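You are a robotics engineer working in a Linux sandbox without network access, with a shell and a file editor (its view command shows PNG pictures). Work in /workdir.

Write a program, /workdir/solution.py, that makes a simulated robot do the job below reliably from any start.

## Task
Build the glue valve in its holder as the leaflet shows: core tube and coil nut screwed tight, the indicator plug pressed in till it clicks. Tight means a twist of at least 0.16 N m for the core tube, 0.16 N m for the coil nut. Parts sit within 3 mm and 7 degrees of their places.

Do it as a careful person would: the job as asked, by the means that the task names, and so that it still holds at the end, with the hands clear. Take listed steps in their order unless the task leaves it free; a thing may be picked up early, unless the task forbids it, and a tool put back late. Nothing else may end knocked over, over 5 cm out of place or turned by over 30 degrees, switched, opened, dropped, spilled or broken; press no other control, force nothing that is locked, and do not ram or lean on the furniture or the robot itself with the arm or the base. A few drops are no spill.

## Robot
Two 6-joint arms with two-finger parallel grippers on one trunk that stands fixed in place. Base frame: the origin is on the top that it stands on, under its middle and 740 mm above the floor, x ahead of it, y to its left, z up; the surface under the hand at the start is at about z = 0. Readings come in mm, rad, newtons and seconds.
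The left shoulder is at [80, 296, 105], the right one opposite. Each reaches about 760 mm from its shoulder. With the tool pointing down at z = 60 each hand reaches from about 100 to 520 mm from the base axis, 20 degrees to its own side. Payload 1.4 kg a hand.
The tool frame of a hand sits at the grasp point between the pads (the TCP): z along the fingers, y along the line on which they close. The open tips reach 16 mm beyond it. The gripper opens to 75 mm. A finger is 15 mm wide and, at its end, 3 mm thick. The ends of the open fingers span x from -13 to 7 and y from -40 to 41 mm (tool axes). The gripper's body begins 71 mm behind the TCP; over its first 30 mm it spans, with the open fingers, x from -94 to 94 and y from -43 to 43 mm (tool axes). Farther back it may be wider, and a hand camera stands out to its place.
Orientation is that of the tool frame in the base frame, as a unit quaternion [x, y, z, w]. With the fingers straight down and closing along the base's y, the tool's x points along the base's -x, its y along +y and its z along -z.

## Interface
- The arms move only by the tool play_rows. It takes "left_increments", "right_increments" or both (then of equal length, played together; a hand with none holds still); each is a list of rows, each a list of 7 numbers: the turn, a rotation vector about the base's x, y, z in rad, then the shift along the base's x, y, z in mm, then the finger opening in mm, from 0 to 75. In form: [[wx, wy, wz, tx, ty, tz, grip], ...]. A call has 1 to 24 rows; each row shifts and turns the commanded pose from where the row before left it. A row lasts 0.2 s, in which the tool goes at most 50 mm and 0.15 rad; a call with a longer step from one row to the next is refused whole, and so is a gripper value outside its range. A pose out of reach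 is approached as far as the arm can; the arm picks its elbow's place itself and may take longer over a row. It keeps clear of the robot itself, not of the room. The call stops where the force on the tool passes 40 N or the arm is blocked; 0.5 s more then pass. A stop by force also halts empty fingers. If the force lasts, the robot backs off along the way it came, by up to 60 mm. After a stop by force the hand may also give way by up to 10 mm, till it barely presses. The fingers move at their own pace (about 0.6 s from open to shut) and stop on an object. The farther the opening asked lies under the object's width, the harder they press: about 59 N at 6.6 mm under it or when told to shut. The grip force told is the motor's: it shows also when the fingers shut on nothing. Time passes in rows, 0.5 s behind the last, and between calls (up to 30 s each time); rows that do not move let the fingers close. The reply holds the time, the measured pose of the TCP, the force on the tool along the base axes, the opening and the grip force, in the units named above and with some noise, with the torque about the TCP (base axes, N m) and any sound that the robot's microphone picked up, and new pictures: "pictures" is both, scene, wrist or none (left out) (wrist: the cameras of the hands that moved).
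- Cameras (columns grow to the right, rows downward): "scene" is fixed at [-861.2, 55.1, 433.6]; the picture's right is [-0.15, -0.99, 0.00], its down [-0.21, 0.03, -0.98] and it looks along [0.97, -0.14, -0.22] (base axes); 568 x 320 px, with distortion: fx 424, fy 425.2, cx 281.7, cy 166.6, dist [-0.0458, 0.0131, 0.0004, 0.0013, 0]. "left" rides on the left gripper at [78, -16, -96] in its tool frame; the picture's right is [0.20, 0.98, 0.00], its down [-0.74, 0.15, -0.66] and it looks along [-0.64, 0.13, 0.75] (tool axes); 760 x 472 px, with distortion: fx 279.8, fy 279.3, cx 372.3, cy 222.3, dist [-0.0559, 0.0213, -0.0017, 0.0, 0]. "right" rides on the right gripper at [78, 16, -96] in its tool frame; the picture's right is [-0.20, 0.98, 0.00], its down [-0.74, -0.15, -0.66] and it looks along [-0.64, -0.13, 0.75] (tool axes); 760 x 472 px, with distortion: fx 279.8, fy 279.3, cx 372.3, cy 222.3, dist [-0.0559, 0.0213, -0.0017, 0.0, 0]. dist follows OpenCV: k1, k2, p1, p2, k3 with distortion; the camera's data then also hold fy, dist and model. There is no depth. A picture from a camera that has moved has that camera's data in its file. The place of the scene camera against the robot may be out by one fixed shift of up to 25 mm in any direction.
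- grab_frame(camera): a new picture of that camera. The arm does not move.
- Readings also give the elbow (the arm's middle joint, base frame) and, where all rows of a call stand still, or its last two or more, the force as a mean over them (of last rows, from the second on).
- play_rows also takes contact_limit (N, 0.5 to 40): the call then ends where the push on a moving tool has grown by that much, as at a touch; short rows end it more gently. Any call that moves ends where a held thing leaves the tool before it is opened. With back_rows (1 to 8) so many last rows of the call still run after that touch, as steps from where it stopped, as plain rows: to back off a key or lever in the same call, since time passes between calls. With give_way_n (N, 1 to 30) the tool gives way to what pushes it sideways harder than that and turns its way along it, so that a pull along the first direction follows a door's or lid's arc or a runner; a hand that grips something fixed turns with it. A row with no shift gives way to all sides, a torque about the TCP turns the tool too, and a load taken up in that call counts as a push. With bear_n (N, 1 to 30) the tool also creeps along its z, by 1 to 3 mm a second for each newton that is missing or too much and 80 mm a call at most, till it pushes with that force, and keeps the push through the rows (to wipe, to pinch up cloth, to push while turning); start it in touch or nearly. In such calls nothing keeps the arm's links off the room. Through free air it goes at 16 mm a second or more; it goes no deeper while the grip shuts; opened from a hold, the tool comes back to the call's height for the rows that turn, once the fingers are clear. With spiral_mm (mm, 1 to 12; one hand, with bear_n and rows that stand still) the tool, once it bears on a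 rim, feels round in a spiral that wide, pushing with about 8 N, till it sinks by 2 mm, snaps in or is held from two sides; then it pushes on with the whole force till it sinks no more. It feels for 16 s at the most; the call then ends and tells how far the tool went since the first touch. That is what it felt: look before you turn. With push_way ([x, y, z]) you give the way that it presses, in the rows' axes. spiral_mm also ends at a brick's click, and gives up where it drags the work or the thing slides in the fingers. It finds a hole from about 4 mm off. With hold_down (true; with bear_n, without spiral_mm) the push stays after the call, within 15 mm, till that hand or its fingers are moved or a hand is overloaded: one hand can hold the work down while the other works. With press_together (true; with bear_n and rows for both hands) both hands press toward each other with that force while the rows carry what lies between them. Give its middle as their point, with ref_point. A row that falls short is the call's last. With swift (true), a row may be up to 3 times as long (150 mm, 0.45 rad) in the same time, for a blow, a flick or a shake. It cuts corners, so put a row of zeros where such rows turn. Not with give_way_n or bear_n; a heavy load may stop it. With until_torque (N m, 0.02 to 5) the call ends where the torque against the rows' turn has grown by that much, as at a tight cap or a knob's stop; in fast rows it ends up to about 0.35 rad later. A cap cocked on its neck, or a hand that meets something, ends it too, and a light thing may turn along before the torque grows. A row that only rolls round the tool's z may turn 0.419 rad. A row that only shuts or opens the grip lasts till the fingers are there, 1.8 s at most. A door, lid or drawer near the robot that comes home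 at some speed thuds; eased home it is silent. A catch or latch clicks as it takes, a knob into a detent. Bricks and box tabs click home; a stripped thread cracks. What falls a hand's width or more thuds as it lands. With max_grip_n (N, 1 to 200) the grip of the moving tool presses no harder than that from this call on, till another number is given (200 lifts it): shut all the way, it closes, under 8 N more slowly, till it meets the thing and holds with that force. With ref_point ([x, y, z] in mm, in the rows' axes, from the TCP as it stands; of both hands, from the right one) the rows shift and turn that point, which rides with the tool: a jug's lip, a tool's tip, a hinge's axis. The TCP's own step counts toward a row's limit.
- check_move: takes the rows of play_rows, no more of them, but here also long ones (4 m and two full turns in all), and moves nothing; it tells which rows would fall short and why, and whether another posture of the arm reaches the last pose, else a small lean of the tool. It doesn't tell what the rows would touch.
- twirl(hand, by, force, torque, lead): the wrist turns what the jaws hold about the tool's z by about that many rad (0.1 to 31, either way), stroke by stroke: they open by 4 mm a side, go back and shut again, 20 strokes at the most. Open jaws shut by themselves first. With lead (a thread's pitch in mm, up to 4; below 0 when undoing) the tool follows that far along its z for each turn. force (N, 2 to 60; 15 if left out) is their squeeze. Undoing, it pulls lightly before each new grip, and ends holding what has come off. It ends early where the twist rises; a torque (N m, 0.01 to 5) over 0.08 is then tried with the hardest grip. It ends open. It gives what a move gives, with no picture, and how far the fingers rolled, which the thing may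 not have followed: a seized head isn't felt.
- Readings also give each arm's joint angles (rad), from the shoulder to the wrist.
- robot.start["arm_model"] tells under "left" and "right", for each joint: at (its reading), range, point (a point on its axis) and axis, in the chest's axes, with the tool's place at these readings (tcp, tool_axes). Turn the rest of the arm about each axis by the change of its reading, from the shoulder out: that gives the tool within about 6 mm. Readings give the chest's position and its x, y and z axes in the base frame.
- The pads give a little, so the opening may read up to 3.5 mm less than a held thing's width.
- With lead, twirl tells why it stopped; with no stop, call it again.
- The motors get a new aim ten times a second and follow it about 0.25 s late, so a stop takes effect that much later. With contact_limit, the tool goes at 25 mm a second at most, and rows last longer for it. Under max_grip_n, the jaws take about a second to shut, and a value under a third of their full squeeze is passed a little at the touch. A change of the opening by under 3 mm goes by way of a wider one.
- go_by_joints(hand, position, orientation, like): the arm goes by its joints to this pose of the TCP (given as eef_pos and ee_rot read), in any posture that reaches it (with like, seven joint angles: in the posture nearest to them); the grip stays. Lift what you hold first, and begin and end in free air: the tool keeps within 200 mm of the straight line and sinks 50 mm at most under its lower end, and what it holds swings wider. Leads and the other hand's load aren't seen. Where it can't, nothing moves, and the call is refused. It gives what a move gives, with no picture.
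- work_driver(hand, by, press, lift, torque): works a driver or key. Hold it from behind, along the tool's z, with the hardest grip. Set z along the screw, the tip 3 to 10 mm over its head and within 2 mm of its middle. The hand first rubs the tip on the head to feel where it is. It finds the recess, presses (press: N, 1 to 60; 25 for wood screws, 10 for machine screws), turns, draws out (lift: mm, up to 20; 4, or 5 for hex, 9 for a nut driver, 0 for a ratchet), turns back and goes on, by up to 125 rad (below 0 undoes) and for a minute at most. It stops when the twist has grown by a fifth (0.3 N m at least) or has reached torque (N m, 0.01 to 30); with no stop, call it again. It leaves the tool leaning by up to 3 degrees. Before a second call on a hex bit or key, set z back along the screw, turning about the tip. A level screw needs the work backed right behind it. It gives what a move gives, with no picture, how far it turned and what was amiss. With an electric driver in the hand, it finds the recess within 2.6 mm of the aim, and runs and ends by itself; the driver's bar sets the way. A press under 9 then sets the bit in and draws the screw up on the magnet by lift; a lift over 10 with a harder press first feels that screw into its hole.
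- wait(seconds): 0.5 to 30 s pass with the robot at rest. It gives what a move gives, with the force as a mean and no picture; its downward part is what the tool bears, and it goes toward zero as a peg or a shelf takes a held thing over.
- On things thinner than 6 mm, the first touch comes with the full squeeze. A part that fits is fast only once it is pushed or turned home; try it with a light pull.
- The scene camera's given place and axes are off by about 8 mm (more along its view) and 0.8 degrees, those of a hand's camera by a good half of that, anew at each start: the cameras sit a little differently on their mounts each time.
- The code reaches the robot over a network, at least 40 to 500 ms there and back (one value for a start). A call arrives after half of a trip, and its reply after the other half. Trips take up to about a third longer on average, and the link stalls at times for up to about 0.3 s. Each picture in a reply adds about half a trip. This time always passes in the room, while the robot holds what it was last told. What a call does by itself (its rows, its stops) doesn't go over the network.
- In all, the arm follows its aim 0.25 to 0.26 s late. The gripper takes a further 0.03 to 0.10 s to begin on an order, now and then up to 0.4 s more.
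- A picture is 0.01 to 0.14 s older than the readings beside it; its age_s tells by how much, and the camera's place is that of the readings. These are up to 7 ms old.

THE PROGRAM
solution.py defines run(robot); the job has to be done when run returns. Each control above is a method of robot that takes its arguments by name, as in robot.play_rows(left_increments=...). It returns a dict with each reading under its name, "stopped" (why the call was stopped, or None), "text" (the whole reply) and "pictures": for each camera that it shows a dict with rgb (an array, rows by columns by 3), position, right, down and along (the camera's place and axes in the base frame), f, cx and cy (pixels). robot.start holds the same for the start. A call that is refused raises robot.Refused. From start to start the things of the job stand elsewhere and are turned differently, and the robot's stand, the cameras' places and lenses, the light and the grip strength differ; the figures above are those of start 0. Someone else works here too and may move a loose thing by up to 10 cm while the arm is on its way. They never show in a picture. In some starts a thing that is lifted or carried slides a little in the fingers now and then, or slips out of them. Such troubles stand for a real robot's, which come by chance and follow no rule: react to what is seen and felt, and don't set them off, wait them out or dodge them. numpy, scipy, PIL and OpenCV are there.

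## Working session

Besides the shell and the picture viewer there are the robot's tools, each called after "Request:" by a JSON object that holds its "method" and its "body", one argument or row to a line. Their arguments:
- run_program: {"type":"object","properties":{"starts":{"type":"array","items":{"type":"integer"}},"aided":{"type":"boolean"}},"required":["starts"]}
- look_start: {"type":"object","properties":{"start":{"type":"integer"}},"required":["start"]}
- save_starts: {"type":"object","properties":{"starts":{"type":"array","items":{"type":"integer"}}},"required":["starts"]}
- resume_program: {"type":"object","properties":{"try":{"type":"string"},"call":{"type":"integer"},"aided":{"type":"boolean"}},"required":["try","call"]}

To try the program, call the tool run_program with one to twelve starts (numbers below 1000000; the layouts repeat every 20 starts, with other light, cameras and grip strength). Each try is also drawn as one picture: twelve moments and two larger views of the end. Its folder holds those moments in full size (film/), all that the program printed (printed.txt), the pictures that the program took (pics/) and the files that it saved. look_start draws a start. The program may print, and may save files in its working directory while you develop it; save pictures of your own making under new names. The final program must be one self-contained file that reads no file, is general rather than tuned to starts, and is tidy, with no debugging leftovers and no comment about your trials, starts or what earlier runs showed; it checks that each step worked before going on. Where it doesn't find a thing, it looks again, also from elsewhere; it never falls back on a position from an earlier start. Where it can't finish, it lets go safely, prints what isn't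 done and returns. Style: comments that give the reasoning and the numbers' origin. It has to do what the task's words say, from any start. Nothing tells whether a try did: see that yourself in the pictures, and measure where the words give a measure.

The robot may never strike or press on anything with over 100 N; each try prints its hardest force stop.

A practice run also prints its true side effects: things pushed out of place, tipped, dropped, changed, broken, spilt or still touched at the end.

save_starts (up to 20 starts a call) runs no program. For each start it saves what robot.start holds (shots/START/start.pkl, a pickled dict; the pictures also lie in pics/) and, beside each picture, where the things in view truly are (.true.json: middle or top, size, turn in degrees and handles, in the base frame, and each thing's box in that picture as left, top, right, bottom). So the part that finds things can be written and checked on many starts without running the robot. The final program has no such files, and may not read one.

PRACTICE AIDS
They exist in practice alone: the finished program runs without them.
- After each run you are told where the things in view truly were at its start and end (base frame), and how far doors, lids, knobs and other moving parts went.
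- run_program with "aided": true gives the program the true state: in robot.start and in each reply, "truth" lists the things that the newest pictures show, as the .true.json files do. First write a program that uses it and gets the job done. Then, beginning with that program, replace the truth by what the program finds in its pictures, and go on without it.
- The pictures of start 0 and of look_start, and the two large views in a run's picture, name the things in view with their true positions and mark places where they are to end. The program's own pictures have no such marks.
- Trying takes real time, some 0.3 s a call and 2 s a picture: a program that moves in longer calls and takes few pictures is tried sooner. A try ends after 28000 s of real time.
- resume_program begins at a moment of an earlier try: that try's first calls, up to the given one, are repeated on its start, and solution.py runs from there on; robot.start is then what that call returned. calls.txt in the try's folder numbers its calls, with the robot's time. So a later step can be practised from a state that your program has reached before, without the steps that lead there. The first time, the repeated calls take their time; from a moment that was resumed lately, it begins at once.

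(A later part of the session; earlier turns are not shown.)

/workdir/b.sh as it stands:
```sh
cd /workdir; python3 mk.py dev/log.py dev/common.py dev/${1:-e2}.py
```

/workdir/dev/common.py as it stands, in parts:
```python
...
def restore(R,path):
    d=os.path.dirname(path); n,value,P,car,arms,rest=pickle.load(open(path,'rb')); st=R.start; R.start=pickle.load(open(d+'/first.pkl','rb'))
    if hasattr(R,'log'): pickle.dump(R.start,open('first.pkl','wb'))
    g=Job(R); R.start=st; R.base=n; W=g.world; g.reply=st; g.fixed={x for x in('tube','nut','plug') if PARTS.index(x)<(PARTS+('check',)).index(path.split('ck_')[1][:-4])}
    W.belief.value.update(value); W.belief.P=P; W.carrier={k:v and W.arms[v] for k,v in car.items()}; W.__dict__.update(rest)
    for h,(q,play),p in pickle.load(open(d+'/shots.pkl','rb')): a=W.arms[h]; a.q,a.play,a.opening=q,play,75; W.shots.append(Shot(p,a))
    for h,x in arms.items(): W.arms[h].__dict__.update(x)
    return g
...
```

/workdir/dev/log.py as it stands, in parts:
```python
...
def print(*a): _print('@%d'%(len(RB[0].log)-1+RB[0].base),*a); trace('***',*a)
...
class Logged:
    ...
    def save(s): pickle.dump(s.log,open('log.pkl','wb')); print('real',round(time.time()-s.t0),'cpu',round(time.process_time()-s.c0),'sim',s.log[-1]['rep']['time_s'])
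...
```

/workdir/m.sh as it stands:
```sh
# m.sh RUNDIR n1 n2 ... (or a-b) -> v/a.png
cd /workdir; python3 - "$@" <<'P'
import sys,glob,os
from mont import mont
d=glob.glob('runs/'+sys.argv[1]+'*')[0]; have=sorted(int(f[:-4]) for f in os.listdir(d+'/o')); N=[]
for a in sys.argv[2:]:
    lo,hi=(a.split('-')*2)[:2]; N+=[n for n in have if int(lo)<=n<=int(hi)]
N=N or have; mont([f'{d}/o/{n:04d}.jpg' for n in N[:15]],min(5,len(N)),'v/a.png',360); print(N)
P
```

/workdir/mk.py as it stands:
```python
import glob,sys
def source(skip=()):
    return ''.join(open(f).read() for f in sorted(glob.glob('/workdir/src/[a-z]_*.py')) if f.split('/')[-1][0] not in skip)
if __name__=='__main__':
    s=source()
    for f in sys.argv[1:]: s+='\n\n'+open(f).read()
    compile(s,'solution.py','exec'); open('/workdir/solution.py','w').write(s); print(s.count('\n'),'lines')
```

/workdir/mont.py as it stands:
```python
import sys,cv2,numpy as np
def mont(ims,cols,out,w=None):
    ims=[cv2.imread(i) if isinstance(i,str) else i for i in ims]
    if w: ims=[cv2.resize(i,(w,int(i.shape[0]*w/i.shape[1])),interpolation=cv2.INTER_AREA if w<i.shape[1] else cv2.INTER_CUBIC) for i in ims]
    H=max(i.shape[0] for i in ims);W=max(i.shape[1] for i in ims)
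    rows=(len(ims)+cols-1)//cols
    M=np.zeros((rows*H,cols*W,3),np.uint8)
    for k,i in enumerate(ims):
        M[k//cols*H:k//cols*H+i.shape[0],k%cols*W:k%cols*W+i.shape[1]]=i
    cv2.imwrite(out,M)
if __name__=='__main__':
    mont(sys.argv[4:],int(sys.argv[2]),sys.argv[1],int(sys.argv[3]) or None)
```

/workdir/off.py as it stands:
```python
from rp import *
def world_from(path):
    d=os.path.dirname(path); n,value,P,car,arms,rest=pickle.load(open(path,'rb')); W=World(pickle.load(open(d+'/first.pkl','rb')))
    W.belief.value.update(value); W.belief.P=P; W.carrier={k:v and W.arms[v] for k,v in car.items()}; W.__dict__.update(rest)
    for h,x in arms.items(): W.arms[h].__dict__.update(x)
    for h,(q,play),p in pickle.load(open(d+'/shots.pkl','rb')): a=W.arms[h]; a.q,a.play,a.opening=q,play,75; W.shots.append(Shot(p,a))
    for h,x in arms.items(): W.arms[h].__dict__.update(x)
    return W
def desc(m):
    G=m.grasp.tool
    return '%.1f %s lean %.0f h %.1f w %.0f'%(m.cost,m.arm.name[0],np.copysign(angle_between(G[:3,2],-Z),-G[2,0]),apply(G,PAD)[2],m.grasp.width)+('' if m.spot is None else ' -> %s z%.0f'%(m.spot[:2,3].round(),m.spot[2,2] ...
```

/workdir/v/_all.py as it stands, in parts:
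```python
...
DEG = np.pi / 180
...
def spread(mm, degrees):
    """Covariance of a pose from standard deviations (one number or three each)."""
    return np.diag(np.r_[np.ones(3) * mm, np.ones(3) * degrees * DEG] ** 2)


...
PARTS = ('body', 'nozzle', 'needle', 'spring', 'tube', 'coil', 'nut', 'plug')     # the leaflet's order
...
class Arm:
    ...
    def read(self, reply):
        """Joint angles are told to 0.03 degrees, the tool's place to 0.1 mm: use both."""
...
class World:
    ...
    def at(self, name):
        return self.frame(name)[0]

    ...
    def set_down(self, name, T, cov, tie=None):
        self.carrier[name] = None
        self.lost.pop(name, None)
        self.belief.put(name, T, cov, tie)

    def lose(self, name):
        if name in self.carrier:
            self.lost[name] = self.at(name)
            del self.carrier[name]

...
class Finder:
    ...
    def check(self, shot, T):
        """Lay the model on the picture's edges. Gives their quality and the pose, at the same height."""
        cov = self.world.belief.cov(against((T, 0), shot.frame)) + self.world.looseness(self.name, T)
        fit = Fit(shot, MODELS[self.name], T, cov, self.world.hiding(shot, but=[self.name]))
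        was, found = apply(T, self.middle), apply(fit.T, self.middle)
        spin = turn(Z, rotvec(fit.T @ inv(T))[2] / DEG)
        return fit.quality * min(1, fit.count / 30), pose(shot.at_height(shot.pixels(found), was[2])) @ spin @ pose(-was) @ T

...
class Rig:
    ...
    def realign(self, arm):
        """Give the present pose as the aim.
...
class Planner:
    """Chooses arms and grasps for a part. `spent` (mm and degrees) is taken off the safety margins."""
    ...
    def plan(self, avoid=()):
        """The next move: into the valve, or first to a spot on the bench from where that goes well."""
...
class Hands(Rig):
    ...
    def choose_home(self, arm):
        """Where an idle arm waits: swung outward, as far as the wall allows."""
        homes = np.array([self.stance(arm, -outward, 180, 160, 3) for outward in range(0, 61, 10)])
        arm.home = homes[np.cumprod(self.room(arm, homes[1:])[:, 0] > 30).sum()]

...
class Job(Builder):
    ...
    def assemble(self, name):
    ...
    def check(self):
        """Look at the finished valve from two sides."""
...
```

```bash
cd /workdir && cat > a16.py <<'E'
from off import *
from multiprocessing import Pool
def one(a):
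    run,part=a.split(':'); cv2.setNumThreads(1)
    W=world_from(f'runs/{run}/ck_{part}.pkl'); g=Job.__new__(Job); g.world=W
    for arm in W.arms.values(): g.choose_home(arm)
    out=f'{a} homes {[round(x.home[0]/DEG) for x in W.arms.values()]} at {W.at(part)[:3,3].round()} z {W.at(part)[:3,2].round(2)}'
    try:
        for k in range(3):
            m=Planner(W,part).plan(); out+=' | '+desc(m)
            if m.spot is None: break
            W.set_down(part,m.spot,spread(1,1))
    except Trouble as e: out+=f' TROUBLE {e}'
    print(out,flush=True)
if __name__=='__main__': Pool(2).map(one,sys.argv[1:],1)
E
ls runs | grep -E '^03[56]' | tr '\n' ' '; python3 a16.py 036_start26:needle 036_start32:needle; grep -E 'plan|\*\*\*' runs/036_start26/trace.txt | head -30; grep -E 'plan|\*\*\*|find needle' runs/036_start17/trace.txt | tail -40
```

```text
035_start1 035_start12 035_start13 035_start14 035_start15 035_start16 035_start2 035_start5 036_start17 036_start18 036_start19 036_start25 036_start26 036_start27 036_start30 036_start31 036_start32 036_start33 036_start26:needle homes [-60, 0] at [ 430. -153.   10.] z [ 0.93 -0.35 -0.09] | 14.6 r lean 98 h 29.7 w 13 -> [ 303. -296.] z0 | 9.2 r lean -52 h 32.1 w 13
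036_start32:needle homes [-57, 3] at [174. 262.   6.] z [-0.85 -0.53 -0.  ] | 37.8 l lean -128 h 17.9 w 13 -> [238. 278.] z0 | 15.7 l lean -90 h 30.0 w 13 -> [239. 290.] z0 | 10.7 l lean 68 h 31.3 w 13
plan body 4.6 right lean 0.0 at [160.  47.   0.] None
*** ! play_rows stopped in row 8 (left hand): the arm was blocked; the commanded pose is now the measured one []
*** ! play_rows stopped in row 6 (left hand): the arm was blocked; the commanded pose is now the measured one []
*** body: the left arm stopped: stopped in row 6 (left hand): the arm was blocked; the commanded pose is now the measured one
plan body 7.6 right lean 0.0 at [160.  46.   0.] None
*** ok body 112 26.0 0
plan nozzle 5.2 right lean 8.0 at [365.  30.   0.] None
*** ! play_rows stopped in row 9 (left hand): the force on the tool passed its limit at 40 N (the readings are from after the stop); the commanded pose is now the measured one []
*** ok nozzle 165 14.0 0
*** plan needle 14.3 right lean 98.0 at [ 430. -153.   10.] [ 320. -283.    6.]
*** needle: the needle is not seen where it was
*** plan needle 17.7 right lean -75.0 at [ 472. -169.    2.] [ 390. -291.    6.]
*** needle: the needle is not seen where it was
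*** plan needle 16.7 right lean -83.0 at [ 475. -170.    1.] [ 390. -291.    6.]
*** needle: the needle is not seen where it was
*** plan needle 16.3 right lean 112.0 at [ 430. -155.   18.] [ 346. -293.    6.]
plan needle 9.4 right lean -60.0 at [ 341. -291.    7.] None
*** ok needle 283 38.0 2
plan spring 4.9 right lean 8.0 at [273.  78.  24.] None
*** ok spring 320 78.0 3
plan tube 3.9 right lean -15.0 at [ 215. -164.    0.] None
*** The tube is tight: 0.32 N m.
*** ok tube 599 52.0 0
plan coil 4.7 right lean -7.0 at [ 433. -389.   -0.] None
*** ok coil 647 66.0 0
plan nut 4.3 right lean -7.0 at [296. -63.  -0.] None
*** ! play_rows stopped in row 5 (left hand): the arm was blocked; the commanded pose is now the measured one []
*** The nut is tight: 0.30 N m.
*** ok nut 916 103.0 0
plan plug 4.6 right lean -15.0 at [311.  54.  21.] None
find needle 2 (np.float64(0.58), np.int64(2), array([231., 118.,   6.]), np.float64(0.0)) ([226.0, 118.0, 6.0], 90)
*** needle: neither hand can take the needle where it is
find needle 1 (np.float64(0.39), np.int64(1), array([230., 118.,   6.]), np.float64(0.0)) ([226.0, 118.0, 6.0], 90)
find needle 2 (np.float64(0.5), np.int64(1), array([230., 119.,   6.]), np.float64(0.0)) ([226.0, 118.0, 6.0], 90)
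find needle 3 (np.float64(0.83), np.int64(2), array([231., 118.,   6.]), np.float64(0.0)) ([226.0, 118.0, 6.0], 90)
*** needle: neither hand can take the needle where it is
find needle 1 (np.float64(0.36), np.int64(1), array([231., 117.,   6.]), np.float64(0.0)) ([226.0, 118.0, 6.0], 90)
find needle 2 (np.float64(0.54), np.int64(1), array([231., 118.,   6.]), np.float64(0.0)) ([226.0, 118.0, 6.0], 90)
find needle 3 (np.float64(0.89), np.int64(2), array([231., 118.,   6.]), np.float64(0.0)) ([226.0, 118.0, 6.0], 90)
*** needle: neither hand can take the needle where it is
find needle 1 (np.float64(0.37), np.int64(1), array([231., 117.,   6.]), np.float64(0.0)) ([226.0, 118.0, 6.0], 90)
find needle 2 (np.float64(0.52), np.int64(1), array([231., 118.,   6.]), np.float64(0.0)) ([226.0, 118.0, 6.0], 90)
find needle 3 (np.float64(0.83), np.int64(2), array([230., 118.,   6.]), np.float64(0.0)) ([226.0, 118.0, 6.0], 90)
*** needle: neither hand can take the needle where it is
find needle 1 (np.float64(0.34), np.int64(1), array([231., 118.,   6.]), np.float64(0.0)) ([226.0, 118.0, 6.0], 90)
find needle 2 (np.float64(0.49), np.int64(1), array([231., 118.,   6.]), np.float64(0.0)) ([226.0, 118.0, 6.0], 90)
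find needle 3 (np.float64(0.81), np.int64(2), array([231., 118.,   6.]), np.float64(0.0)) ([226.0, 118.0, 6.0], 90)
*** needle: neither hand can take the needle where it is
find needle 1 (np.float64(0.34), np.int64(1), array([230., 118.,   6.]), np.float64(0.0)) ([226.0, 118.0, 6.0], 90)
find needle 2 (np.float64(0.48), np.int64(1), array([231., 118.,   6.]), np.float64(0.0)) ([226.0, 118.0, 6.0], 90)
find needle 3 (np.float64(0.8), np.int64(2), array([231., 118.,   6.]), np.float64(0.0)) ([226.0, 118.0, 6.0], 90)
*** needle: neither hand can take the needle where it is
find needle 1 (np.float64(0.35), np.int64(1), array([231., 118.,   6.]), np.float64(0.0)) ([226.0, 118.0, 6.0], 90)
find needle 2 (np.float64(0.55), np.int64(1), array([231., 118.,   6.]), np.float64(0.0)) ([226.0, 118.0, 6.0], 90)
find needle 3 (np.float64(0.92), np.int64(2), array([230., 118.,   6.]), np.float64(0.0)) ([226.0, 118.0, 6.0], 90)
*** needle: neither hand can take the needle where it is
find needle 1 (np.float64(0.33), np.int64(1), array([230., 118.,   6.]), np.float64(0.0)) ([226.0, 118.0, 6.0], 90)
find needle 2 (np.float64(0.54), np.int64(1), array([230., 118.,   6.]), np.float64(0.0)) ([226.0, 118.0, 6.0], 90)
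find needle 3 (np.float64(0.9), np.int64(2), array([230., 118.,   6.]), np.float64(0.0)) ([226.0, 118.0, 6.0], 90)
*** needle: neither hand can take the needle where it is
find needle 1 (np.float64(0.35), np.int64(1), array([231., 118.,   6.]), np.float64(0.0)) ([226.0, 118.0, 6.0], 90)
find needle 2 (np.float64(0.45), np.int64(1), array([231., 118.,   6.]), np.float64(0.0)) ([226.0, 118.0, 6.0], 90)
find needle 3 (np.float64(0.84), np.int64(2), array([230., 119.,   6.]), np.float64(0.0)) ([226.0, 118.0, 6.0], 90)
*** needle: neither hand can take the needle where it is
find needle 1 (np.float64(0.36), np.int64(1), array([231., 118.,   6.]), np.float64(0.0)) ([226.0, 118.0, 6.0], 90)
find needle 2 (np.float64(0.5), np.int64(1), array([231., 119.,   6.]), np.float64(0.0)) ([226.0, 118.0, 6.0], 90)
find needle 3 (np.float64(0.89), np.int64(2), array([231., 119.,   6.]), np.float64(0.0)) ([226.0, 118.0, 6.0], 90)
*** needle: neither hand can take the needle where it is
*** Not done: needle, spring, tube, coil, nut, plug (the needle is not in place)
*** real 866 cpu 106 sim 702.3
```

```bash
cd /workdir && cat > dev/e4.py <<'E'
def run(robot):
    R=Logged(robot); path,last=open('/workdir/dev/resume.txt').read().split()
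    try:
        g=restore(R,path); first=path.split('ck_')[1][:-4]
        for a in g.world.arms.values(): a.read(R.start); a.grip=a.opening; g.realign(a)
        g.world.lose(first)
        for name in PARTS[PARTS.index(first):PARTS.index(last)+1]: g.assemble(name)
        if last=='plug': g.check()
    except Exception: print(traceback.format_exc()[-900:])
    R.save()
E
grep -n -E '^@' runs/036_start17/printed.txt | head -20; grep -E 'CHECK' runs/036_start17/trace.txt; echo "/workdir/runs/036_start17/ck_needle.pkl needle" > dev/resume.txt; ./b.sh e4
```

```text
1:@206 ! play_rows stopped in row 9 (right hand): the held thing left the tool; the commanded pose is now the measured one []
2:@207 needle: the right arm stopped: the needle slipped out
3:@221 needle: neither hand can take the needle where it is
4:@225 needle: neither hand can take the needle where it is
5:@233 needle: neither hand can take the needle where it is
6:@241 needle: neither hand can take the needle where it is
7:@249 needle: neither hand can take the needle where it is
8:@257 needle: neither hand can take the needle where it is
9:@265 needle: neither hand can take the needle where it is
10:@273 needle: neither hand can take the needle where it is
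11:@281 needle: neither hand can take the needle where it is
12:@289 needle: neither hand can take the needle where it is
13:@297 needle: neither hand can take the needle where it is
14:@297 Not done: needle, spring, tube, coil, nut, plug (the needle is not in place)
15:@300 real 866 cpu 106 sim 702.3
CHECKPOINT body 44
CHECKPOINT nozzle 120
CHECKPOINT needle 192
2282 lines
```

Request:
{"method": "resume_program", "body": {
  "try": "036_start17",
  "call": 221,
  "aided": true
}}

```text
start 17: the program ran to its end; ended at 728 s after 119 calls; force stops 0; side effects: none; picture: runs/037_start17/film.png
truly, at the start (base frame, mm): valve body middle [202.0, -3.0, 18.0], turned -176.0 degrees; brass nozzle middle [441.0, 25.0, 17.0], turned 56.0 degrees; armature needle middle [225.0, 61.0, 6.0], turned -86.0 degrees; return spring middle [229.0, 198.0, 33.0], turned -107.0 degrees; round coil middle [369.0, -182.0, 18.0], turned -166.0 degrees; core tube middle [220.0, -99.0, 33.0], turned -29.0 degrees; coil nut middle [358.0, 101.0, 8.0], turned 34.0 degrees; indicator plug middle [216.0, 156.0, 39.0], turned -107.0 degrees; valve parts block middle [235.0, 220.0, 15.0], turned -107.0 degrees; grease tub middle [630.0, -350.0, 37.0], turned -90.0 degrees; shim carton middle [630.0, 400.0, 26.0], turned -90.0 degrees; leaflet middle [584.0, -20.0, 133.0], turned -90.0 degrees
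truly, at the end (base frame, mm): valve body middle [325.0, -27.0, 44.0], turned -90.0 degrees; brass nozzle middle [325.0, -20.0, 31.0], turned 19.0 degrees; armature needle middle [326.0, -21.0, 62.0], turned -99.0 degrees; return spring middle [230.0, 199.0, 33.0], turned -106.0 degrees; round coil middle [369.0, -182.0, 18.0], turned -166.0 degrees; core tube middle [220.0, -99.0, 33.0], turned -29.0 degrees; coil nut middle [358.0, 101.0, 8.0], turned 34.0 degrees; indicator plug middle [218.0, 157.0, 39.0], turned -106.0 degrees; leaflet middle [584.0, -20.0, 133.0], turned -90.0 degrees; valve parts block middle [236.0, 220.0, 15.0], turned -106.0 degrees; exchange valve middle [245.0, 870.0, 23.0], turned -90.0 degrees
@222 plan needle 30.2 left lean -90.0 at [254. 117.   6.] [428. 250.   6.]
@234 needle: the needle is not seen where it was
@243 plan needle 30.9 right lean -90.0 at [254. 116.   6.] [ 448. -338.    6.]
@311 real 193 cpu 36 sim 727.8
```

```bash
cd /workdir && cat runs/037_start17/trace.txt | cut -c1-210 | head -70; ./m.sh 037_start17 222-275
```

```text
CHECKPOINT needle 194
find needle 0 None ([226.0, 118.0, 6.0], 90)
198 lookout (no needle)
lookout [253.  62.  10.] ('left', array([188., 126., 233.]))
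find needle 1 None ([226.0, 118.0, 6.0], 90)
202 lookout (no needle)
lookout [283.  32.  10.] ('left', array([217.,  96., 231.]))
find needle 2 None ([226.0, 118.0, 6.0], 90)
206 lookout (no needle)
lookout [313.  32.  10.] ('left', array([219., 128., 210.]))
find needle 3 None ([226.0, 118.0, 6.0], 90)
210 lookout (no needle)
lookout [193. 122.  10.] ('left', array([128., 185., 233.]))
find needle 4 None ([226.0, 118.0, 6.0], 90)
214 lookout (no needle)
lookout [283.   2.  10.] ('left', array([189.,  99., 210.]))
find needle 5 (np.float64(0.5), np.int64(1), array([231., 118.,   6.]), np.float64(0.0)) ([226.0, 118.0, 6.0], 90)
218 lookout (no needle)
lookout [225. 118.   6.] ('left', array([ 20., 120., 134.]))
find needle 6 (np.float64(0.64), np.int64(1), array([230., 117.,   6.]), np.float64(0.0)) ([226.0, 118.0, 6.0], 90)
222 lookout (no needle)
lookout [224. 118.   6.] ('left', array([260., 139., 242.]))
find needle 7 (np.float64(1.03), np.int64(2), array([231., 118.,   6.]), np.float64(0.0)) ([226.0, 118.0, 6.0], 90)
*** plan needle 30.2 left lean -90.0 at [254. 117.   6.] [428. 250.   6.]
226 l expect needle hol=0.54/1.8 nee=0.53/0.8 |  z 6.4 tilt 90.0 | true [226, 118, 6] foot -2 tilt 90 yaw 88
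229 l expect needle hol=0.49/1.4 nee=0.47/0.8 |  z 6.3 tilt 90.0 | true [226, 118, 6] foot -2 tilt 90 yaw 88
234 l expect needle hol=0.39/1.2 |  z 6.3 tilt 90.0 | true [226, 118, 6] foot -2 tilt 90 yaw 88
*** needle: the needle is not seen where it was
find needle 1 (np.float64(0.26), np.int64(1), array([261., 189.,   6.]), np.float64(0.0)) ([226.0, 118.0, 6.0], 90)
239 lookout (no needle)
lookout [259. 183.   6.] ('left', array([346., 333., 174.]))
find needle 2 (np.float64(0.17), np.int64(1), array([263., 188.,   6.]), np.float64(0.0)) ([226.0, 118.0, 6.0], 90)
243 lookout (no needle)
lookout [261. 182.   6.] ('left', array([260.,  93., 227.]))
find needle 3 (np.float64(0.5), np.int64(2), array([231., 118.,   6.]), np.float64(0.0)) ([226.0, 118.0, 6.0], 90)
*** plan needle 30.9 right lean -90.0 at [254. 116.   6.] [ 448. -338.    6.]
251 r expect needle nee=0.54/1.1 |  z 6.4 tilt 90.0 | true [226, 118, 6] foot -2 tilt 90 yaw 88
255 r expect needle hol=0.74/0.5 nee=0.48/1.7 |  z 6.3 tilt 90.0 | true [226, 118, 6] foot -2 tilt 90 yaw 88
263 r expect needle hol=0.66/0.5 nee=0.49/0.9 |  z 6.3 tilt 90.0 | true [226, 118, 6] foot -2 tilt 90 yaw 88
265 r seize needle hol=0.63/1.2 nee=0.56/1.0 |  z 5.8 tilt 90.5 | true [226, 117, 6] foot -1 tilt 90 yaw 88
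267 r expect needle hol=0.79/0.6 nee=0.69/0.7 |  z 36.1 tilt 90.3 | true [226, 118, 36] foot 29 tilt 90 yaw 88
271 r put_down needle hol=0.56/0.8 nee=0.56/0.8 |  z 16.4 tilt 90.0 | true [419, -325, 17] foot 9 tilt 91 yaw 66
273 r put_down needle hol=0.55/1.0 nee=0.66/0.6 |  z 5.7 tilt 89.7 | true [418, -325, 6] foot -1 tilt 90 yaw 66
277 r put_down needle hol=0.56/0.4 nee=0.55/0.4 |  z 5.9 tilt 89.8 | true [418, -326, 6] foot -1 tilt 90 yaw 66
plan needle 8.8 right lean -52.0 at [ 446. -338.    6.] None
281 r expect needle nee=0.56/0.6 |  z 5.9 tilt 89.7 | true [418, -326, 6] foot -1 tilt 90 yaw 66
285 r expect needle nee=0.58/0.8 |  z 5.9 tilt 89.5 | true [418, -326, 6] foot -1 tilt 90 yaw 66
288 r expect needle nee=0.55/0.6 |  z 6.0 tilt 89.5 | true [418, -326, 6] foot -1 tilt 90 yaw 66
290 r seize needle nee=0.51/0.6 |  z 6.1 tilt 89.3 | true [418, -326, 6] foot -1 tilt 90 yaw 65
292 r expect needle nee=0.53/0.4 |  z 35.6 tilt 88.9 | true [417, -326, 36] foot 28 tilt 90 yaw 65
296 r expect needle hol=0.71/2.0 nee=0.56/0.4 bod=0.61/0.4 | xy [-0.87  0.17] depth -25.9 sd [0.45 0.29 1.2 ] z 71.6 tilt 0.6 | true [325, -19, 95] foot 71 tilt 1 yaw -98
303 r hover needle hol=0.71/1.4 bod=0.60/0.4 nee=0.57/0.5 | xy [-0.38 -0.18] depth -2.7 sd [0.4  0.22 1.15] z 48.5 tilt 0.7 | true [325, -20, 72] foot 48 tilt 1 yaw -98
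305 r insert needle hol=0.73/1.1 bod=0.56/0.6 nee=0.49/0.5 | xy [0.74 0.78] depth 3.1 sd [0.38 0.2  1.11] z 42.6 tilt 0.9 | true [326, -20, 67] foot 42 tilt 1 yaw -98
307 r insert needle hol=0.73/0.8 bod=0.56/0.5 nee=0.47/0.4 | xy [0.75 0.9 ] depth 3.2 sd [0.38 0.19 1.08] z 42.5 tilt 0.5 | true [326, -21, 67] foot 42 tilt 0 yaw -99
311 bring (no needle)
*** ok needle 311 38.0 1
*** real 193 cpu 36 sim 727.8
[222, 226, 229, 234, 239, 243, 251, 255, 263, 265, 267, 271, 273]
```

View /workdir/v/a.png

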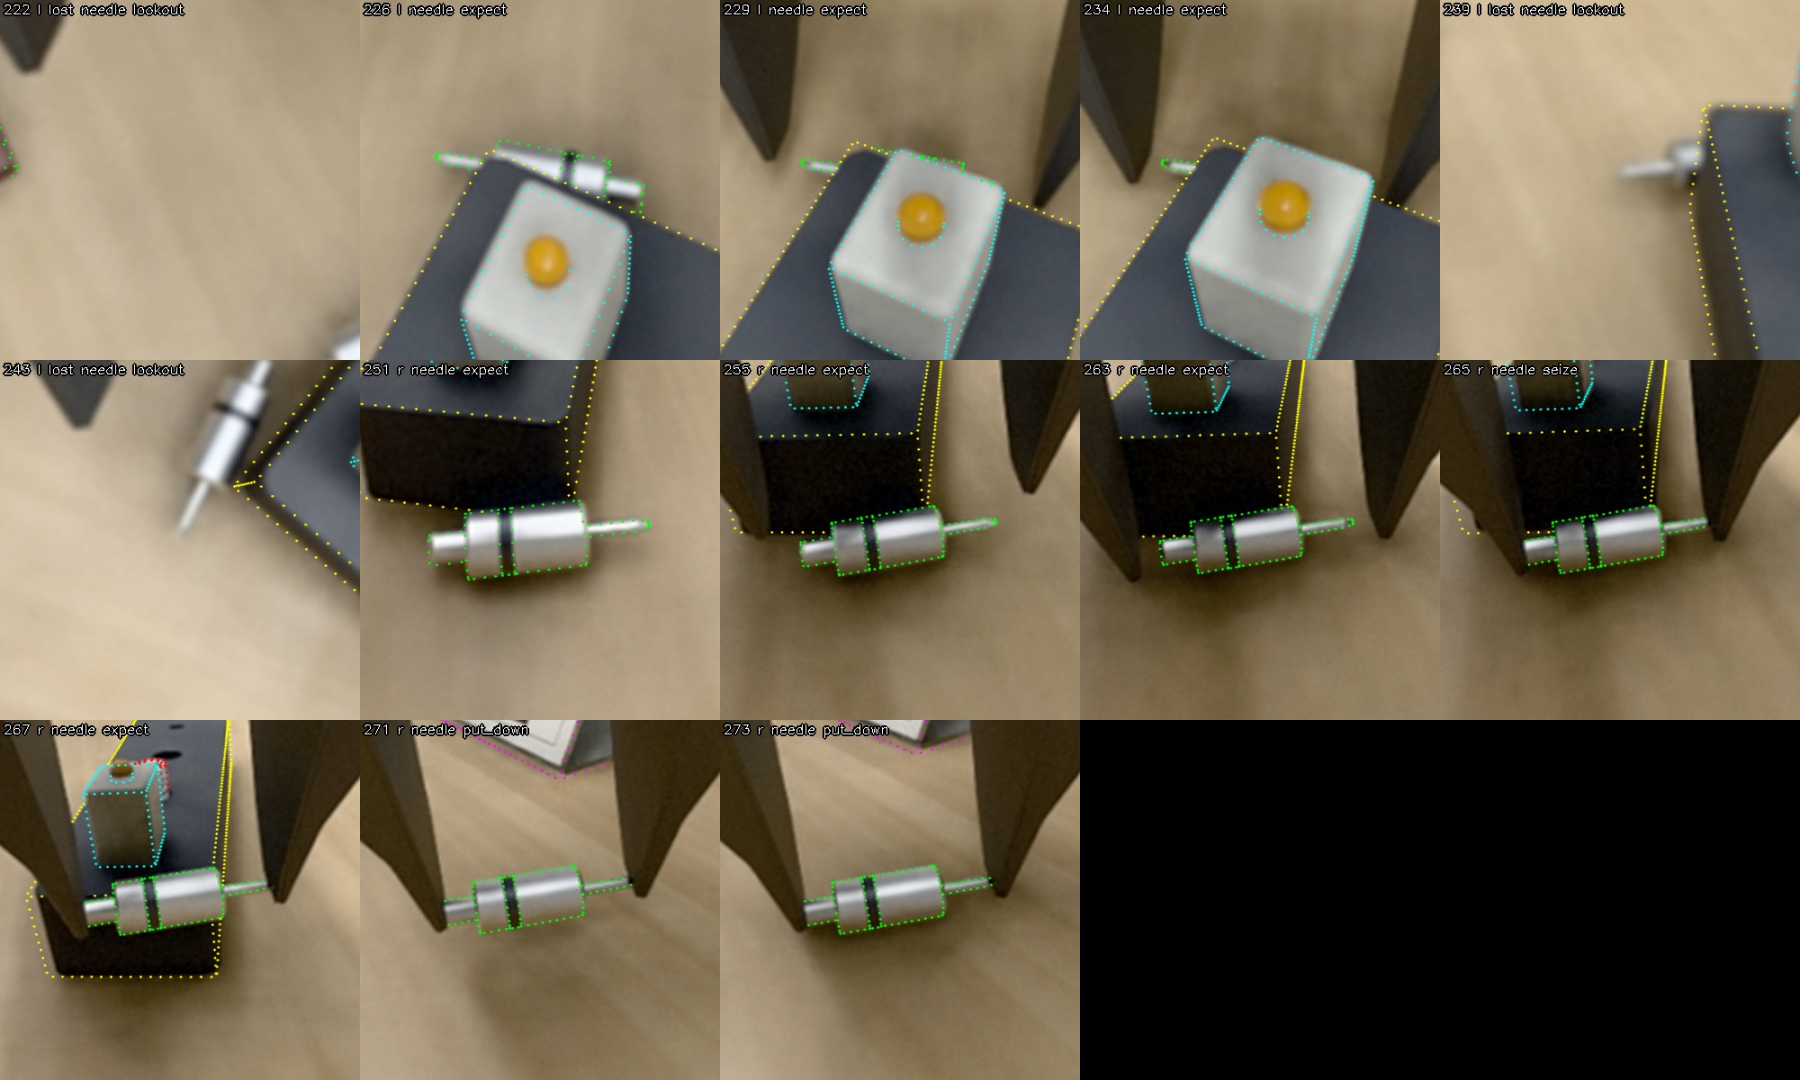

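```bash
cd /workdir && ./b.sh && rm -rf v/src_038 && cp -r src v/src_038
```

```text
2278 lines
```

Request:
{"method": "run_program", "body": {
  "starts": [40,46,52,49,50,43,44,45,48,53],
  "aided": true
}}

```text
start 40: the program ran to its end; ended at 1572 s after 948 calls; force stops 0; side effects: none; picture: runs/038_start40/film.png
truly, at the start (base frame, mm): valve body middle [449.0, -271.0, 18.0], turned -141.0 degrees; brass nozzle middle [158.0, -116.0, 17.0], turned -11.0 degrees; armature needle middle [200.0, -204.0, 6.0], turned 168.0 degrees; return spring middle [196.0, -29.0, 33.0], turned -32.0 degrees; round coil middle [623.0, -324.0, 18.0], turned -17.0 degrees; core tube middle [265.0, -112.0, 33.0], turned -31.0 degrees; coil nut middle [377.0, 3.0, 8.0], turned 53.0 degrees; indicator plug middle [234.0, -53.0, 39.0], turned -32.0 degrees; shim carton middle [304.0, 375.0, 26.0], turned -45.0 degrees; valve parts block middle [177.0, -18.0, 15.0], turned -32.0 degrees; leaflet middle [568.0, 45.0, 133.0], turned -45.0 degrees
truly, at the end (base frame, mm): valve body middle [390.0, -143.0, 44.0], turned -46.0 degrees; round coil middle [376.0, -128.0, 84.0], turned -46.0 degrees; core tube middle [385.0, -138.0, 85.0], turned 173.0 degrees; coil nut middle [385.0, -138.0, 111.0], turned 37.0 degrees; indicator plug middle [362.0, -114.0, 101.0], turned -47.0 degrees; shim carton middle [304.0, 375.0, 26.0], turned -45.0 degrees; valve parts block middle [177.0, -18.0, 15.0], turned -32.0 degrees; leaflet middle [568.0, 45.0, 133.0], turned -45.0 degrees
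@192 plan needle 14.2 right lean 90.0 at [ 207. -226.    6.] [ 418. -293.    6.]
@522 The tube is tight: 0.38 N m.
@898 The nut is tight: 0.29 N m.
@931 ! play_rows None ['heard: snap']
@946 The valve is built.
@946 bod 26/0/-46 noz 14/0/-80 nee 38/1/167 spr 78/1/-68 tub 52/0/173 coi 66/0/-46 nut 103/0/37 plu 83/0/-47
@948 real 1681 cpu 109 sim 1571.8

start 46: the program ran to its end; ended at 1349 s after 864 calls; force stops 0; side effects: none; picture: runs/038_start46/film.png
truly, at the start (base frame, mm): valve body middle [173.0, 39.0, 18.0], turned -73.0 degrees; brass nozzle middle [375.0, 27.0, 17.0], turned 2.0 degrees; armature needle middle [458.0, -165.0, 11.0], turned 67.0 degrees; round coil middle [450.0, -386.0, 18.0], turned -156.0 degrees; core tube middle [223.0, -165.0, 33.0], turned 152.0 degrees; indicator plug middle [320.0, 50.0, 39.0], turned -33.0 degrees; shim carton middle [304.0, 375.0, 26.0], turned -45.0 degrees; valve parts block middle [265.0, 87.0, 15.0], turned -33.0 degrees; leaflet middle [546.0, 57.0, 133.0], turned -46.0 degrees
truly, at the end (base frame, mm): valve body middle [390.0, -143.0, 44.0], turned -46.0 degrees; round coil middle [376.0, -129.0, 84.0], turned -44.0 degrees; core tube middle [385.0, -138.0, 85.0], turned -144.0 degrees; coil nut middle [385.0, -138.0, 111.0], turned 74.0 degrees; shim carton middle [304.0, 375.0, 26.0], turned -45.0 degrees; valve parts block middle [265.0, 87.0, 15.0], turned -33.0 degrees; leaflet middle [546.0, 57.0, 133.0], turned -46.0 degrees
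@159 plan needle 15.0 right lean -90.0 at [ 474. -171.    6.] [ 396. -301.    6.]
@175 needle: the needle is not seen where it was
@488 The tube is tight: 0.43 N m.
@808 The nut is tight: 0.26 N m.
@846 ! play_rows None ['heard: snap']
@861 The valve is built.
@861 bod 26/0/-46 noz 14/0/-2 nee 38/1/136 spr 78/1/3 tub 52/0/-144 coi 66/0/-44 nut 103/0/74 plu 83/0/134
@864 real 1506 cpu 104 sim 1348.7

start 52: the program ran to its end; ended at 3841 s after 1699 calls; force stops 0; side effects: none; picture: runs/038_start52/film.png
truly, at the start (base frame, mm): valve body middle [255.0, -168.0, 18.0], turned 26.0 degrees; brass nozzle middle [210.0, -15.0, 17.0], turned 115.0 degrees; armature needle middle [143.0, 248.0, 6.0], turned -58.0 degrees; round coil middle [488.0, -172.0, 18.0], turned -136.0 degrees; core tube middle [189.0, -64.0, 33.0], turned 34.0 degrees; coil nut middle [258.0, -340.0, 8.0], turned 151.0 degrees; indicator plug middle [281.0, 64.0, 39.0], turned -25.0 degrees; shim carton middle [233.0, 445.0, 26.0], turned -45.0 degrees; valve parts block middle [222.0, 91.0, 15.0], turned -25.0 degrees; leaflet middle [498.0, 116.0, 133.0], turned -45.0 degrees; grease tub middle [764.0, -85.0, 37.0], turned -45.0 degrees; clogged element middle [760.0, -527.0, 32.0], turned -45.0 degrees
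truly, at the end (base frame, mm): valve body middle [320.0, -72.0, 44.0], turned -45.0 degrees; armature needle middle [71.0, 252.0, 6.0], turned 109.0 degrees; return spring middle [241.0, 82.0, 33.0], turned -25.0 degrees; round coil middle [488.0, -172.0, 18.0], turned -136.0 degrees; core tube middle [189.0, -64.0, 33.0], turned 34.0 degrees; coil nut middle [258.0, -340.0, 8.0], turned 151.0 degrees; indicator plug middle [281.0, 64.0, 39.0], turned -25.0 degrees; valve parts block middle [222.0, 91.0, 15.0], turned -25.0 degrees; shim carton middle [233.0, 445.0, 26.0], turned -45.0 degrees; leaflet middle [498.0, 116.0, 133.0], turned -45.0 degrees
@189 plan needle 90.2 left lean -135.0 at [173. 264.   6.] [258. 309.   6.]
@199 needle: the needle is not seen where it was
@381 needle: the needle is not to be found
@473 needle: neither hand can take the needle where it is
@637 needle: the needle is not to be found
@807 needle: the needle is not to be found
@981 needle: the needle is not to be found
@1156 needle: the needle is not to be found
@1325 needle: the needle is not to be found
@1492 needle: the needle is not to be found
@1659 needle: the needle is not to be found
@1699 ~~~~~^^^^^^^^^^^^^^^^^^^^^^^^^^^^^^^^^^
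  File "solution.py", line 2257, in play
    q,aim=arm.q.copy(),arm.aim.copy(); r=_play(g,arm,aims,**k); g.robot.log[-1]['play']=(arm.name,q,aim,np.array(aims),arm.q.copy(),g.held_by(arm),sys._getframe(1).f_code.co_name); return r
                                         ~~~~~^^^^^^^^^^^^^^^^
  File "solution.py", line 1205, in play
    self.call('play_rows', **{arm.name + '_increments': rows[first:first + 24]}, **options)
    ~~~~~~~~~^^^^^^^^^^^^^^^^^^^^^^^^^^^^^^^^^^^^^^^^^^^^^^^^^^^^^^^^^^^^^^^^^^^^^^^^^^^^^^
  File "solution.py", line 1190, in call
    self.reply = getattr(self.robot, control)(**arguments)
                 ~~~~~~~~~~~~~~~~~~~~~~~~~~~~^^^^^^^^^^^^^
  File "solution.py", line 2170, in f
    assert len(s.log)<LIMIT[0],'call limit'; rep=getattr(s._r,k)(**a); lite=dict(rep)
           ^^^^^^^^^^^^^^^^^^^
AssertionError: call limit

@1699 real 2824 cpu 573 sim 3841.0

start 49: the program ran to its end; ended at 1622 s after 995 calls; force stops 0; side effects: none; picture: runs/038_start49/film.png
truly, at the start (base frame, mm): valve body middle [548.0, 134.0, 18.0], turned 138.0 degrees; brass nozzle middle [347.0, -65.0, 17.0], turned -90.0 degrees; armature needle middle [430.0, -114.0, 8.0], turned 65.0 degrees; round coil middle [457.0, -232.0, 18.0], turned -86.0 degrees; core tube middle [290.0, -235.0, 33.0], turned 51.0 degrees; coil nut middle [314.0, -2.0, 8.0], turned 46.0 degrees; indicator plug middle [418.0, -50.0, 39.0], turned -81.0 degrees; leaflet middle [607.0, -225.0, 133.0], turned -86.0 degrees; valve parts block middle [408.0, 15.0, 15.0], turned -81.0 degrees; shim carton middle [680.0, 250.0, 26.0], turned -90.0 degrees
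truly, at the end (base frame, mm): valve body middle [375.0, -177.0, 44.0], turned -91.0 degrees; round coil middle [375.0, -157.0, 84.0], turned -92.0 degrees; core tube middle [375.0, -170.0, 85.0], turned 47.0 degrees; coil nut middle [375.0, -170.0, 111.0], turned 31.0 degrees; indicator plug middle [376.0, -137.0, 101.0], turned -92.0 degrees; exchange valve middle [295.0, 720.0, 23.0], turned -90.0 degrees; clogged element middle [365.0, -810.0, 32.0], turned -90.0 degrees
truly, parts that move: brown mailer right inner wall turns from 90 (shut) to 0 (open) degrees: 0 at the start, 0 to 0 on the way, 0 at the end
@44 plan body 8.1 left lean 23.0 at [554. 146.   0.] [260. -54.   0.]
@174 plan needle 15.6 right lean 90.0 at [416. -95.   2.] [ 397. -266.    6.]
@530 The tube is tight: 0.39 N m.
@941 The nut is tight: 0.48 N m.
@979 ! play_rows None ['heard: snap']
@992 The valve is built.
@992 bod 26/0/-91 noz 14/0/-91 nee 38/1/166 spr 77/3/-99 tub 52/0/47 coi 66/0/-92 nut 103/0/31 plu 83/0/-92
@995 real 1712 cpu 112 sim 1621.6

start 50: the program ran to its end; ended at 1743 s after 1056 calls; force stops 0; side effects: none; picture: runs/038_start50/film.png
truly, at the start (base frame, mm): valve body middle [193.0, 139.0, 18.0], turned -89.0 degrees; brass nozzle middle [384.0, 81.0, 15.0], turned 133.0 degrees; armature needle middle [260.0, 59.0, 6.0], turned 123.0 degrees; return spring middle [435.0, 222.0, 33.0], turned -115.0 degrees; round coil middle [316.0, -286.0, 18.0], turned 32.0 degrees; core tube middle [311.0, -96.0, 33.0], turned 117.0 degrees; coil nut middle [250.0, 114.0, 8.0], turned -102.0 degrees; indicator plug middle [416.0, 182.0, 39.0], turned -115.0 degrees; valve parts block middle [444.0, 242.0, 15.0], turned -115.0 degrees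; grease tub middle [680.0, -300.0, 37.0], turned -90.0 degrees; clogged element middle [365.0, -610.0, 32.0], turned -90.0 degrees; shim carton middle [680.0, 450.0, 26.0], turned -90.0 degrees; leaflet middle [624.0, 29.0, 133.0], turned -92.0 degrees
truly, at the end (base frame, mm): valve body middle [375.0, 23.0, 44.0], turned -91.0 degrees; round coil middle [375.0, 43.0, 84.0], turned -90.0 degrees; core tube middle [375.0, 30.0, 85.0], turned -168.0 degrees; coil nut middle [375.0, 30.0, 111.0], turned 54.0 degrees; indicator plug middle [375.0, 63.0, 101.0], turned 87.0 degrees; clogged element middle [365.0, -610.0, 32.0], turned -90.0 degrees; valve parts block middle [444.0, 242.0, 15.0], turned -115.0 degrees; filter cover middle [345.0, -810.0, 89.0], turned -90.0 degrees
@84 plan nozzle 17.0 left lean 90.0 at [362.  76.  14.] [194.  13.   6.]
@370 tube: the tube is not seen where it was
@597 The tube is tight: 0.35 N m.
@976 The nut is tight: 0.28 N m.
@1036 ! play_rows None ['heard: snap']
@1053 The valve is built.
@1053 bod 26/0/-91 noz 14/0/41 nee 38/1/113 spr 78/1/-155 tub 52/0/-168 coi 66/0/-90 nut 103/0/54 plu 83/0/87
@1056 real 1821 cpu 126 sim 1743.2

start 43: the program ran to its end; ended at 1602 s after 926 calls; force stops 0; side effects: none; picture: runs/038_start43/film.png
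truly, at the start (base frame, mm): valve body middle [147.0, -14.0, 18.0], turned -95.0 degrees; brass nozzle middle [429.0, 301.0, 17.0], turned 76.0 degrees; armature needle middle [196.0, 200.0, 6.0], turned -93.0 degrees; return spring middle [349.0, 156.0, 33.0], turned -68.0 degrees; round coil middle [246.0, -193.0, 18.0], turned -158.0 degrees; core tube middle [420.0, -169.0, 33.0], turned -98.0 degrees; coil nut middle [309.0, -132.0, 8.0], turned -156.0 degrees; indicator plug middle [366.0, 115.0, 39.0], turned -68.0 degrees; valve parts block middle [341.0, 176.0, 15.0], turned -68.0 degrees; grease tub middle [630.0, -350.0, 37.0], turned -90.0 degrees; shim carton middle [630.0, 400.0, 26.0], turned -90.0 degrees; leaflet middle [569.0, -34.0, 133.0], turned -90.0 degrees
truly, at the end (base frame, mm): valve body middle [325.0, -27.0, 44.0], turned -91.0 degrees; round coil middle [325.0, -7.0, 84.0], turned -90.0 degrees; core tube middle [325.0, -20.0, 85.0], turned -65.0 degrees; coil nut middle [325.0, -20.0, 111.0], turned 43.0 degrees; indicator plug middle [325.0, 13.0, 101.0], turned -90.0 degrees; clogged element middle [315.0, -660.0, 32.0], turned -90.0 degrees; valve parts block middle [341.0, 176.0, 15.0], turned -68.0 degrees; filter cover middle [295.0, -860.0, 89.0], turned -90.0 degrees
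@140 plan needle 13.6 left lean -97.0 at [229. 200.   6.] [438. 293.   6.]
@491 The tube is tight: 0.40 N m.
@869 The nut is tight: 0.27 N m.
@906 ! play_rows None ['heard: snap']
@923 The valve is built.
@923 bod 26/0/-91 noz 14/0/32 nee 38/1/-175 spr 78/1/-80 tub 52/0/-65 coi 66/0/-90 nut 103/0/43 plu 83/0/-90
@926 real 1659 cpu 109 sim 1602.2

start 44: the program ran to its end; ended at 1654 s after 966 calls; force stops 0; side effects: none; picture: runs/038_start44/film.png
truly, at the start (base frame, mm): valve body middle [429.0, 285.0, 18.0], turned 0.0 degrees; brass nozzle middle [496.0, 24.0, 17.0], turned 125.0 degrees; armature needle middle [285.0, -45.0, 6.0], turned -180.0 degrees; return spring middle [433.0, 111.0, 33.0], turned -86.0 degrees; round coil middle [245.0, -193.0, 18.0], turned -31.0 degrees; core tube middle [157.0, 73.0, 33.0], turned -34.0 degrees; coil nut middle [453.0, 8.0, 8.0], turned 152.0 degrees; indicator plug middle [436.0, 67.0, 39.0], turned -86.0 degrees; valve parts block middle [432.0, 133.0, 15.0], turned -86.0 degrees; shim carton middle [680.0, 350.0, 26.0], turned -90.0 degrees; grease tub middle [680.0, -400.0, 37.0], turned -90.0 degrees; leaflet middle [634.0, -70.0, 133.0], turned -90.0 degrees
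truly, at the end (base frame, mm): valve body middle [375.0, -77.0, 44.0], turned -91.0 degrees; round coil middle [376.0, -57.0, 84.0], turned -92.0 degrees; core tube middle [375.0, -70.0, 85.0], turned -77.0 degrees; coil nut middle [375.0, -70.0, 111.0], turned 144.0 degrees; indicator plug middle [376.0, -37.0, 101.0], turned -93.0 degrees; clogged element middle [365.0, -710.0, 32.0], turned -90.0 degrees
@535 The tube is tight: 0.41 N m.
@909 The nut is tight: 0.51 N m.
@947 ! play_rows None ['heard: snap']
@963 The valve is built.
@963 bod 26/0/-91 noz 14/0/99 nee 38/1/108 spr 78/1/28 tub 52/0/-77 coi 66/0/-92 nut 103/0/144 plu 83/0/-93
@966 real 1713 cpu 111 sim 1653.6

start 45: the program ran to its end; ended at 262 s after 139 calls; force stops 0; side effects: gv body is still touched; gv seat is still touched; picture: runs/038_start45/film.png
truly, at the start (base frame, mm): brass nozzle middle [449.0, 254.0, 17.0], turned -118.0 degrees; armature needle middle [331.0, -115.0, 6.0], turned 166.0 degrees; return spring middle [305.0, 270.0, 33.0], turned -100.0 degrees; round coil middle [319.0, -215.0, 18.0], turned 176.0 degrees; core tube middle [228.0, 29.0, 33.0], turned 43.0 degrees; coil nut middle [204.0, -75.0, 8.0], turned 53.0 degrees; indicator plug middle [298.0, 227.0, 39.0], turned -100.0 degrees; valve parts block middle [309.0, 292.0, 15.0], turned -100.0 degrees; grease tub middle [630.0, -300.0, 37.0], turned -90.0 degrees; shim carton middle [630.0, 450.0, 26.0], turned -90.0 degrees; leaflet middle [559.0, -17.0, 133.0], turned -90.0 degrees; clogged element middle [315.0, -610.0, 32.0], turned -90.0 degrees
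truly, at the end (base frame, mm): valve body middle [327.0, 20.0, 48.0], turned -91.0 degrees; brass nozzle middle [330.0, 26.0, 62.0], turned 107.0 degrees; armature needle middle [331.0, -115.0, 6.0], turned 166.0 degrees; return spring middle [305.0, 270.0, 33.0], turned -100.0 degrees; round coil middle [319.0, -215.0, 18.0], turned 176.0 degrees; core tube middle [228.0, 29.0, 33.0], turned 43.0 degrees; coil nut middle [204.0, -75.0, 8.0], turned 53.0 degrees; indicator plug middle [298.0, 227.0, 39.0], turned -100.0 degrees; leaflet middle [559.0, -17.0, 133.0], turned -90.0 degrees; clogged element middle [315.0, -610.0, 32.0], turned -90.0 degrees; valve parts block middle [309.0, 292.0, 15.0], turned -100.0 degrees; filter cover middle [295.0, -810.0, 89.0], turned -90.0 degrees
@123 ! play_rows None ['left hand out of reach, approached as far as the arm can: row 4 (row 4: the arm would meet the other arm; short by 17.0 mm and 0.122 rad)']
@123 nozzle: the left arm stopped: it fell short of its aim
@127 nozzle: a move leaves the reach of the left arm
@128 nozzle: a move leaves the reach of the left arm
@129 nozzle: a move leaves the reach of the left arm
@130 nozzle: a move leaves the reach of the left arm
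@131 nozzle: a move leaves the reach of the left arm
@132 nozzle: a move leaves the reach of the left arm
@133 nozzle: a move leaves the reach of the left arm
@134 nozzle: a move leaves the reach of the left arm
@135 nozzle: a move leaves the reach of the left arm
@136 nozzle: a move leaves the reach of the left arm
@137 nozzle: a move leaves the reach of the left arm
@137 Not done: nozzle, needle, spring, tube, coil, nut, plug (the nozzle is not in place)
@138 real 466 cpu 67 sim 261.7

start 48: the program ran to its end; ended at 1298 s after 809 calls; force stops 0; side effects: none; picture: runs/038_start48/film.png
truly, at the start (base frame, mm): valve body middle [249.0, 123.0, 18.0], turned -148.0 degrees; brass nozzle middle [223.0, 320.0, 17.0], turned -77.0 degrees; armature needle middle [243.0, 419.0, 6.0], turned -24.0 degrees; return spring middle [436.0, 374.0, 33.0], turned -53.0 degrees; round coil middle [334.0, -102.0, 18.0], turned -93.0 degrees; core tube middle [420.0, 239.0, 33.0], turned 140.0 degrees; coil nut middle [336.0, -16.0, 8.0], turned -177.0 degrees; indicator plug middle [463.0, 339.0, 39.0], turned -53.0 degrees; valve parts block middle [423.0, 392.0, 15.0], turned -53.0 degrees; clogged element middle [365.0, -510.0, 32.0], turned -90.0 degrees; leaflet middle [634.0, 130.0, 133.0], turned -90.0 degrees; grease tub middle [680.0, -200.0, 37.0], turned -90.0 degrees
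truly, at the end (base frame, mm): valve body middle [375.0, 123.0, 44.0], turned -91.0 degrees; round coil middle [376.0, 144.0, 84.0], turned -91.0 degrees; core tube middle [375.0, 130.0, 85.0], turned 111.0 degrees; coil nut middle [375.0, 130.0, 111.0], turned -159.0 degrees; indicator plug middle [376.0, 163.0, 101.0], turned -91.0 degrees; clogged element middle [365.0, -510.0, 32.0], turned -90.0 degrees; valve parts block middle [423.0, 392.0, 15.0], turned -53.0 degrees; filter cover middle [345.0, -710.0, 89.0], turned -90.0 degrees
@445 The tube is tight: 0.35 N m.
@752 The nut is tight: 0.28 N m.
@791 ! play_rows None ['heard: snap']
@806 The valve is built.
@806 bod 26/0/-91 noz 14/0/-177 nee 38/1/135 spr 78/1/-102 tub 52/0/111 coi 66/0/-91 nut 103/0/-159 plu 83/0/-91
@809 real 1461 cpu 95 sim 1298.1

start 53: the program ran to its end; ended at 1423 s after 835 calls; force stops 0; side effects: none; picture: runs/038_start53/film.png
truly, at the start (base frame, mm): valve body middle [434.0, 285.0, 18.0], turned 98.0 degrees; brass nozzle middle [217.0, 285.0, 17.0], turned 48.0 degrees; armature needle middle [451.0, 189.0, 6.0], turned 174.0 degrees; return spring middle [312.0, 315.0, 33.0], turned -93.0 degrees; round coil middle [422.0, 11.0, 18.0], turned 117.0 degrees; core tube middle [489.0, 70.0, 33.0], turned 72.0 degrees; coil nut middle [423.0, -88.0, 8.0], turned -26.0 degrees; indicator plug middle [310.0, 271.0, 39.0], turned -93.0 degrees; valve parts block middle [313.0, 336.0, 15.0], turned -93.0 degrees; clogged element middle [365.0, -510.0, 32.0], turned -90.0 degrees; leaflet middle [634.0, 130.0, 133.0], turned -90.0 degrees; grease tub middle [680.0, -200.0, 37.0], turned -90.0 degrees; shim carton middle [680.0, 550.0,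 26.0], turned -90.0 degrees
truly, at the end (base frame, mm): valve body middle [375.0, 123.0, 44.0], turned -91.0 degrees; round coil middle [375.0, 143.0, 84.0], turned -90.0 degrees; core tube middle [375.0, 130.0, 85.0], turned 38.0 degrees; coil nut middle [375.0, 130.0, 111.0], turned 138.0 degrees; indicator plug middle [375.0, 163.0, 101.0], turned -91.0 degrees; valve parts block middle [313.0, 336.0, 15.0], turned -93.0 degrees; clogged element middle [365.0, -510.0, 32.0], turned -90.0 degrees; filter cover middle [345.0, -710.0, 89.0], turned -90.0 degrees
@403 The tube is tight: 0.33 N m.
@405 plan coil 7.9 right lean 15.0 at [416.  23.  -0.] [210. 100.   0.]
@505 nut: the nut is not seen where it was
@787 The nut is tight: 0.27 N m.
@818 ! play_rows None ['heard: snap']
@832 The valve is built.
@832 bod 26/0/-91 noz 14/0/112 nee 38/1/137 spr 78/1/81 tub 52/0/38 coi 66/0/-90 nut 103/0/138 plu 83/0/-91
@835 real 1561 cpu 112 sim 1423.1
```

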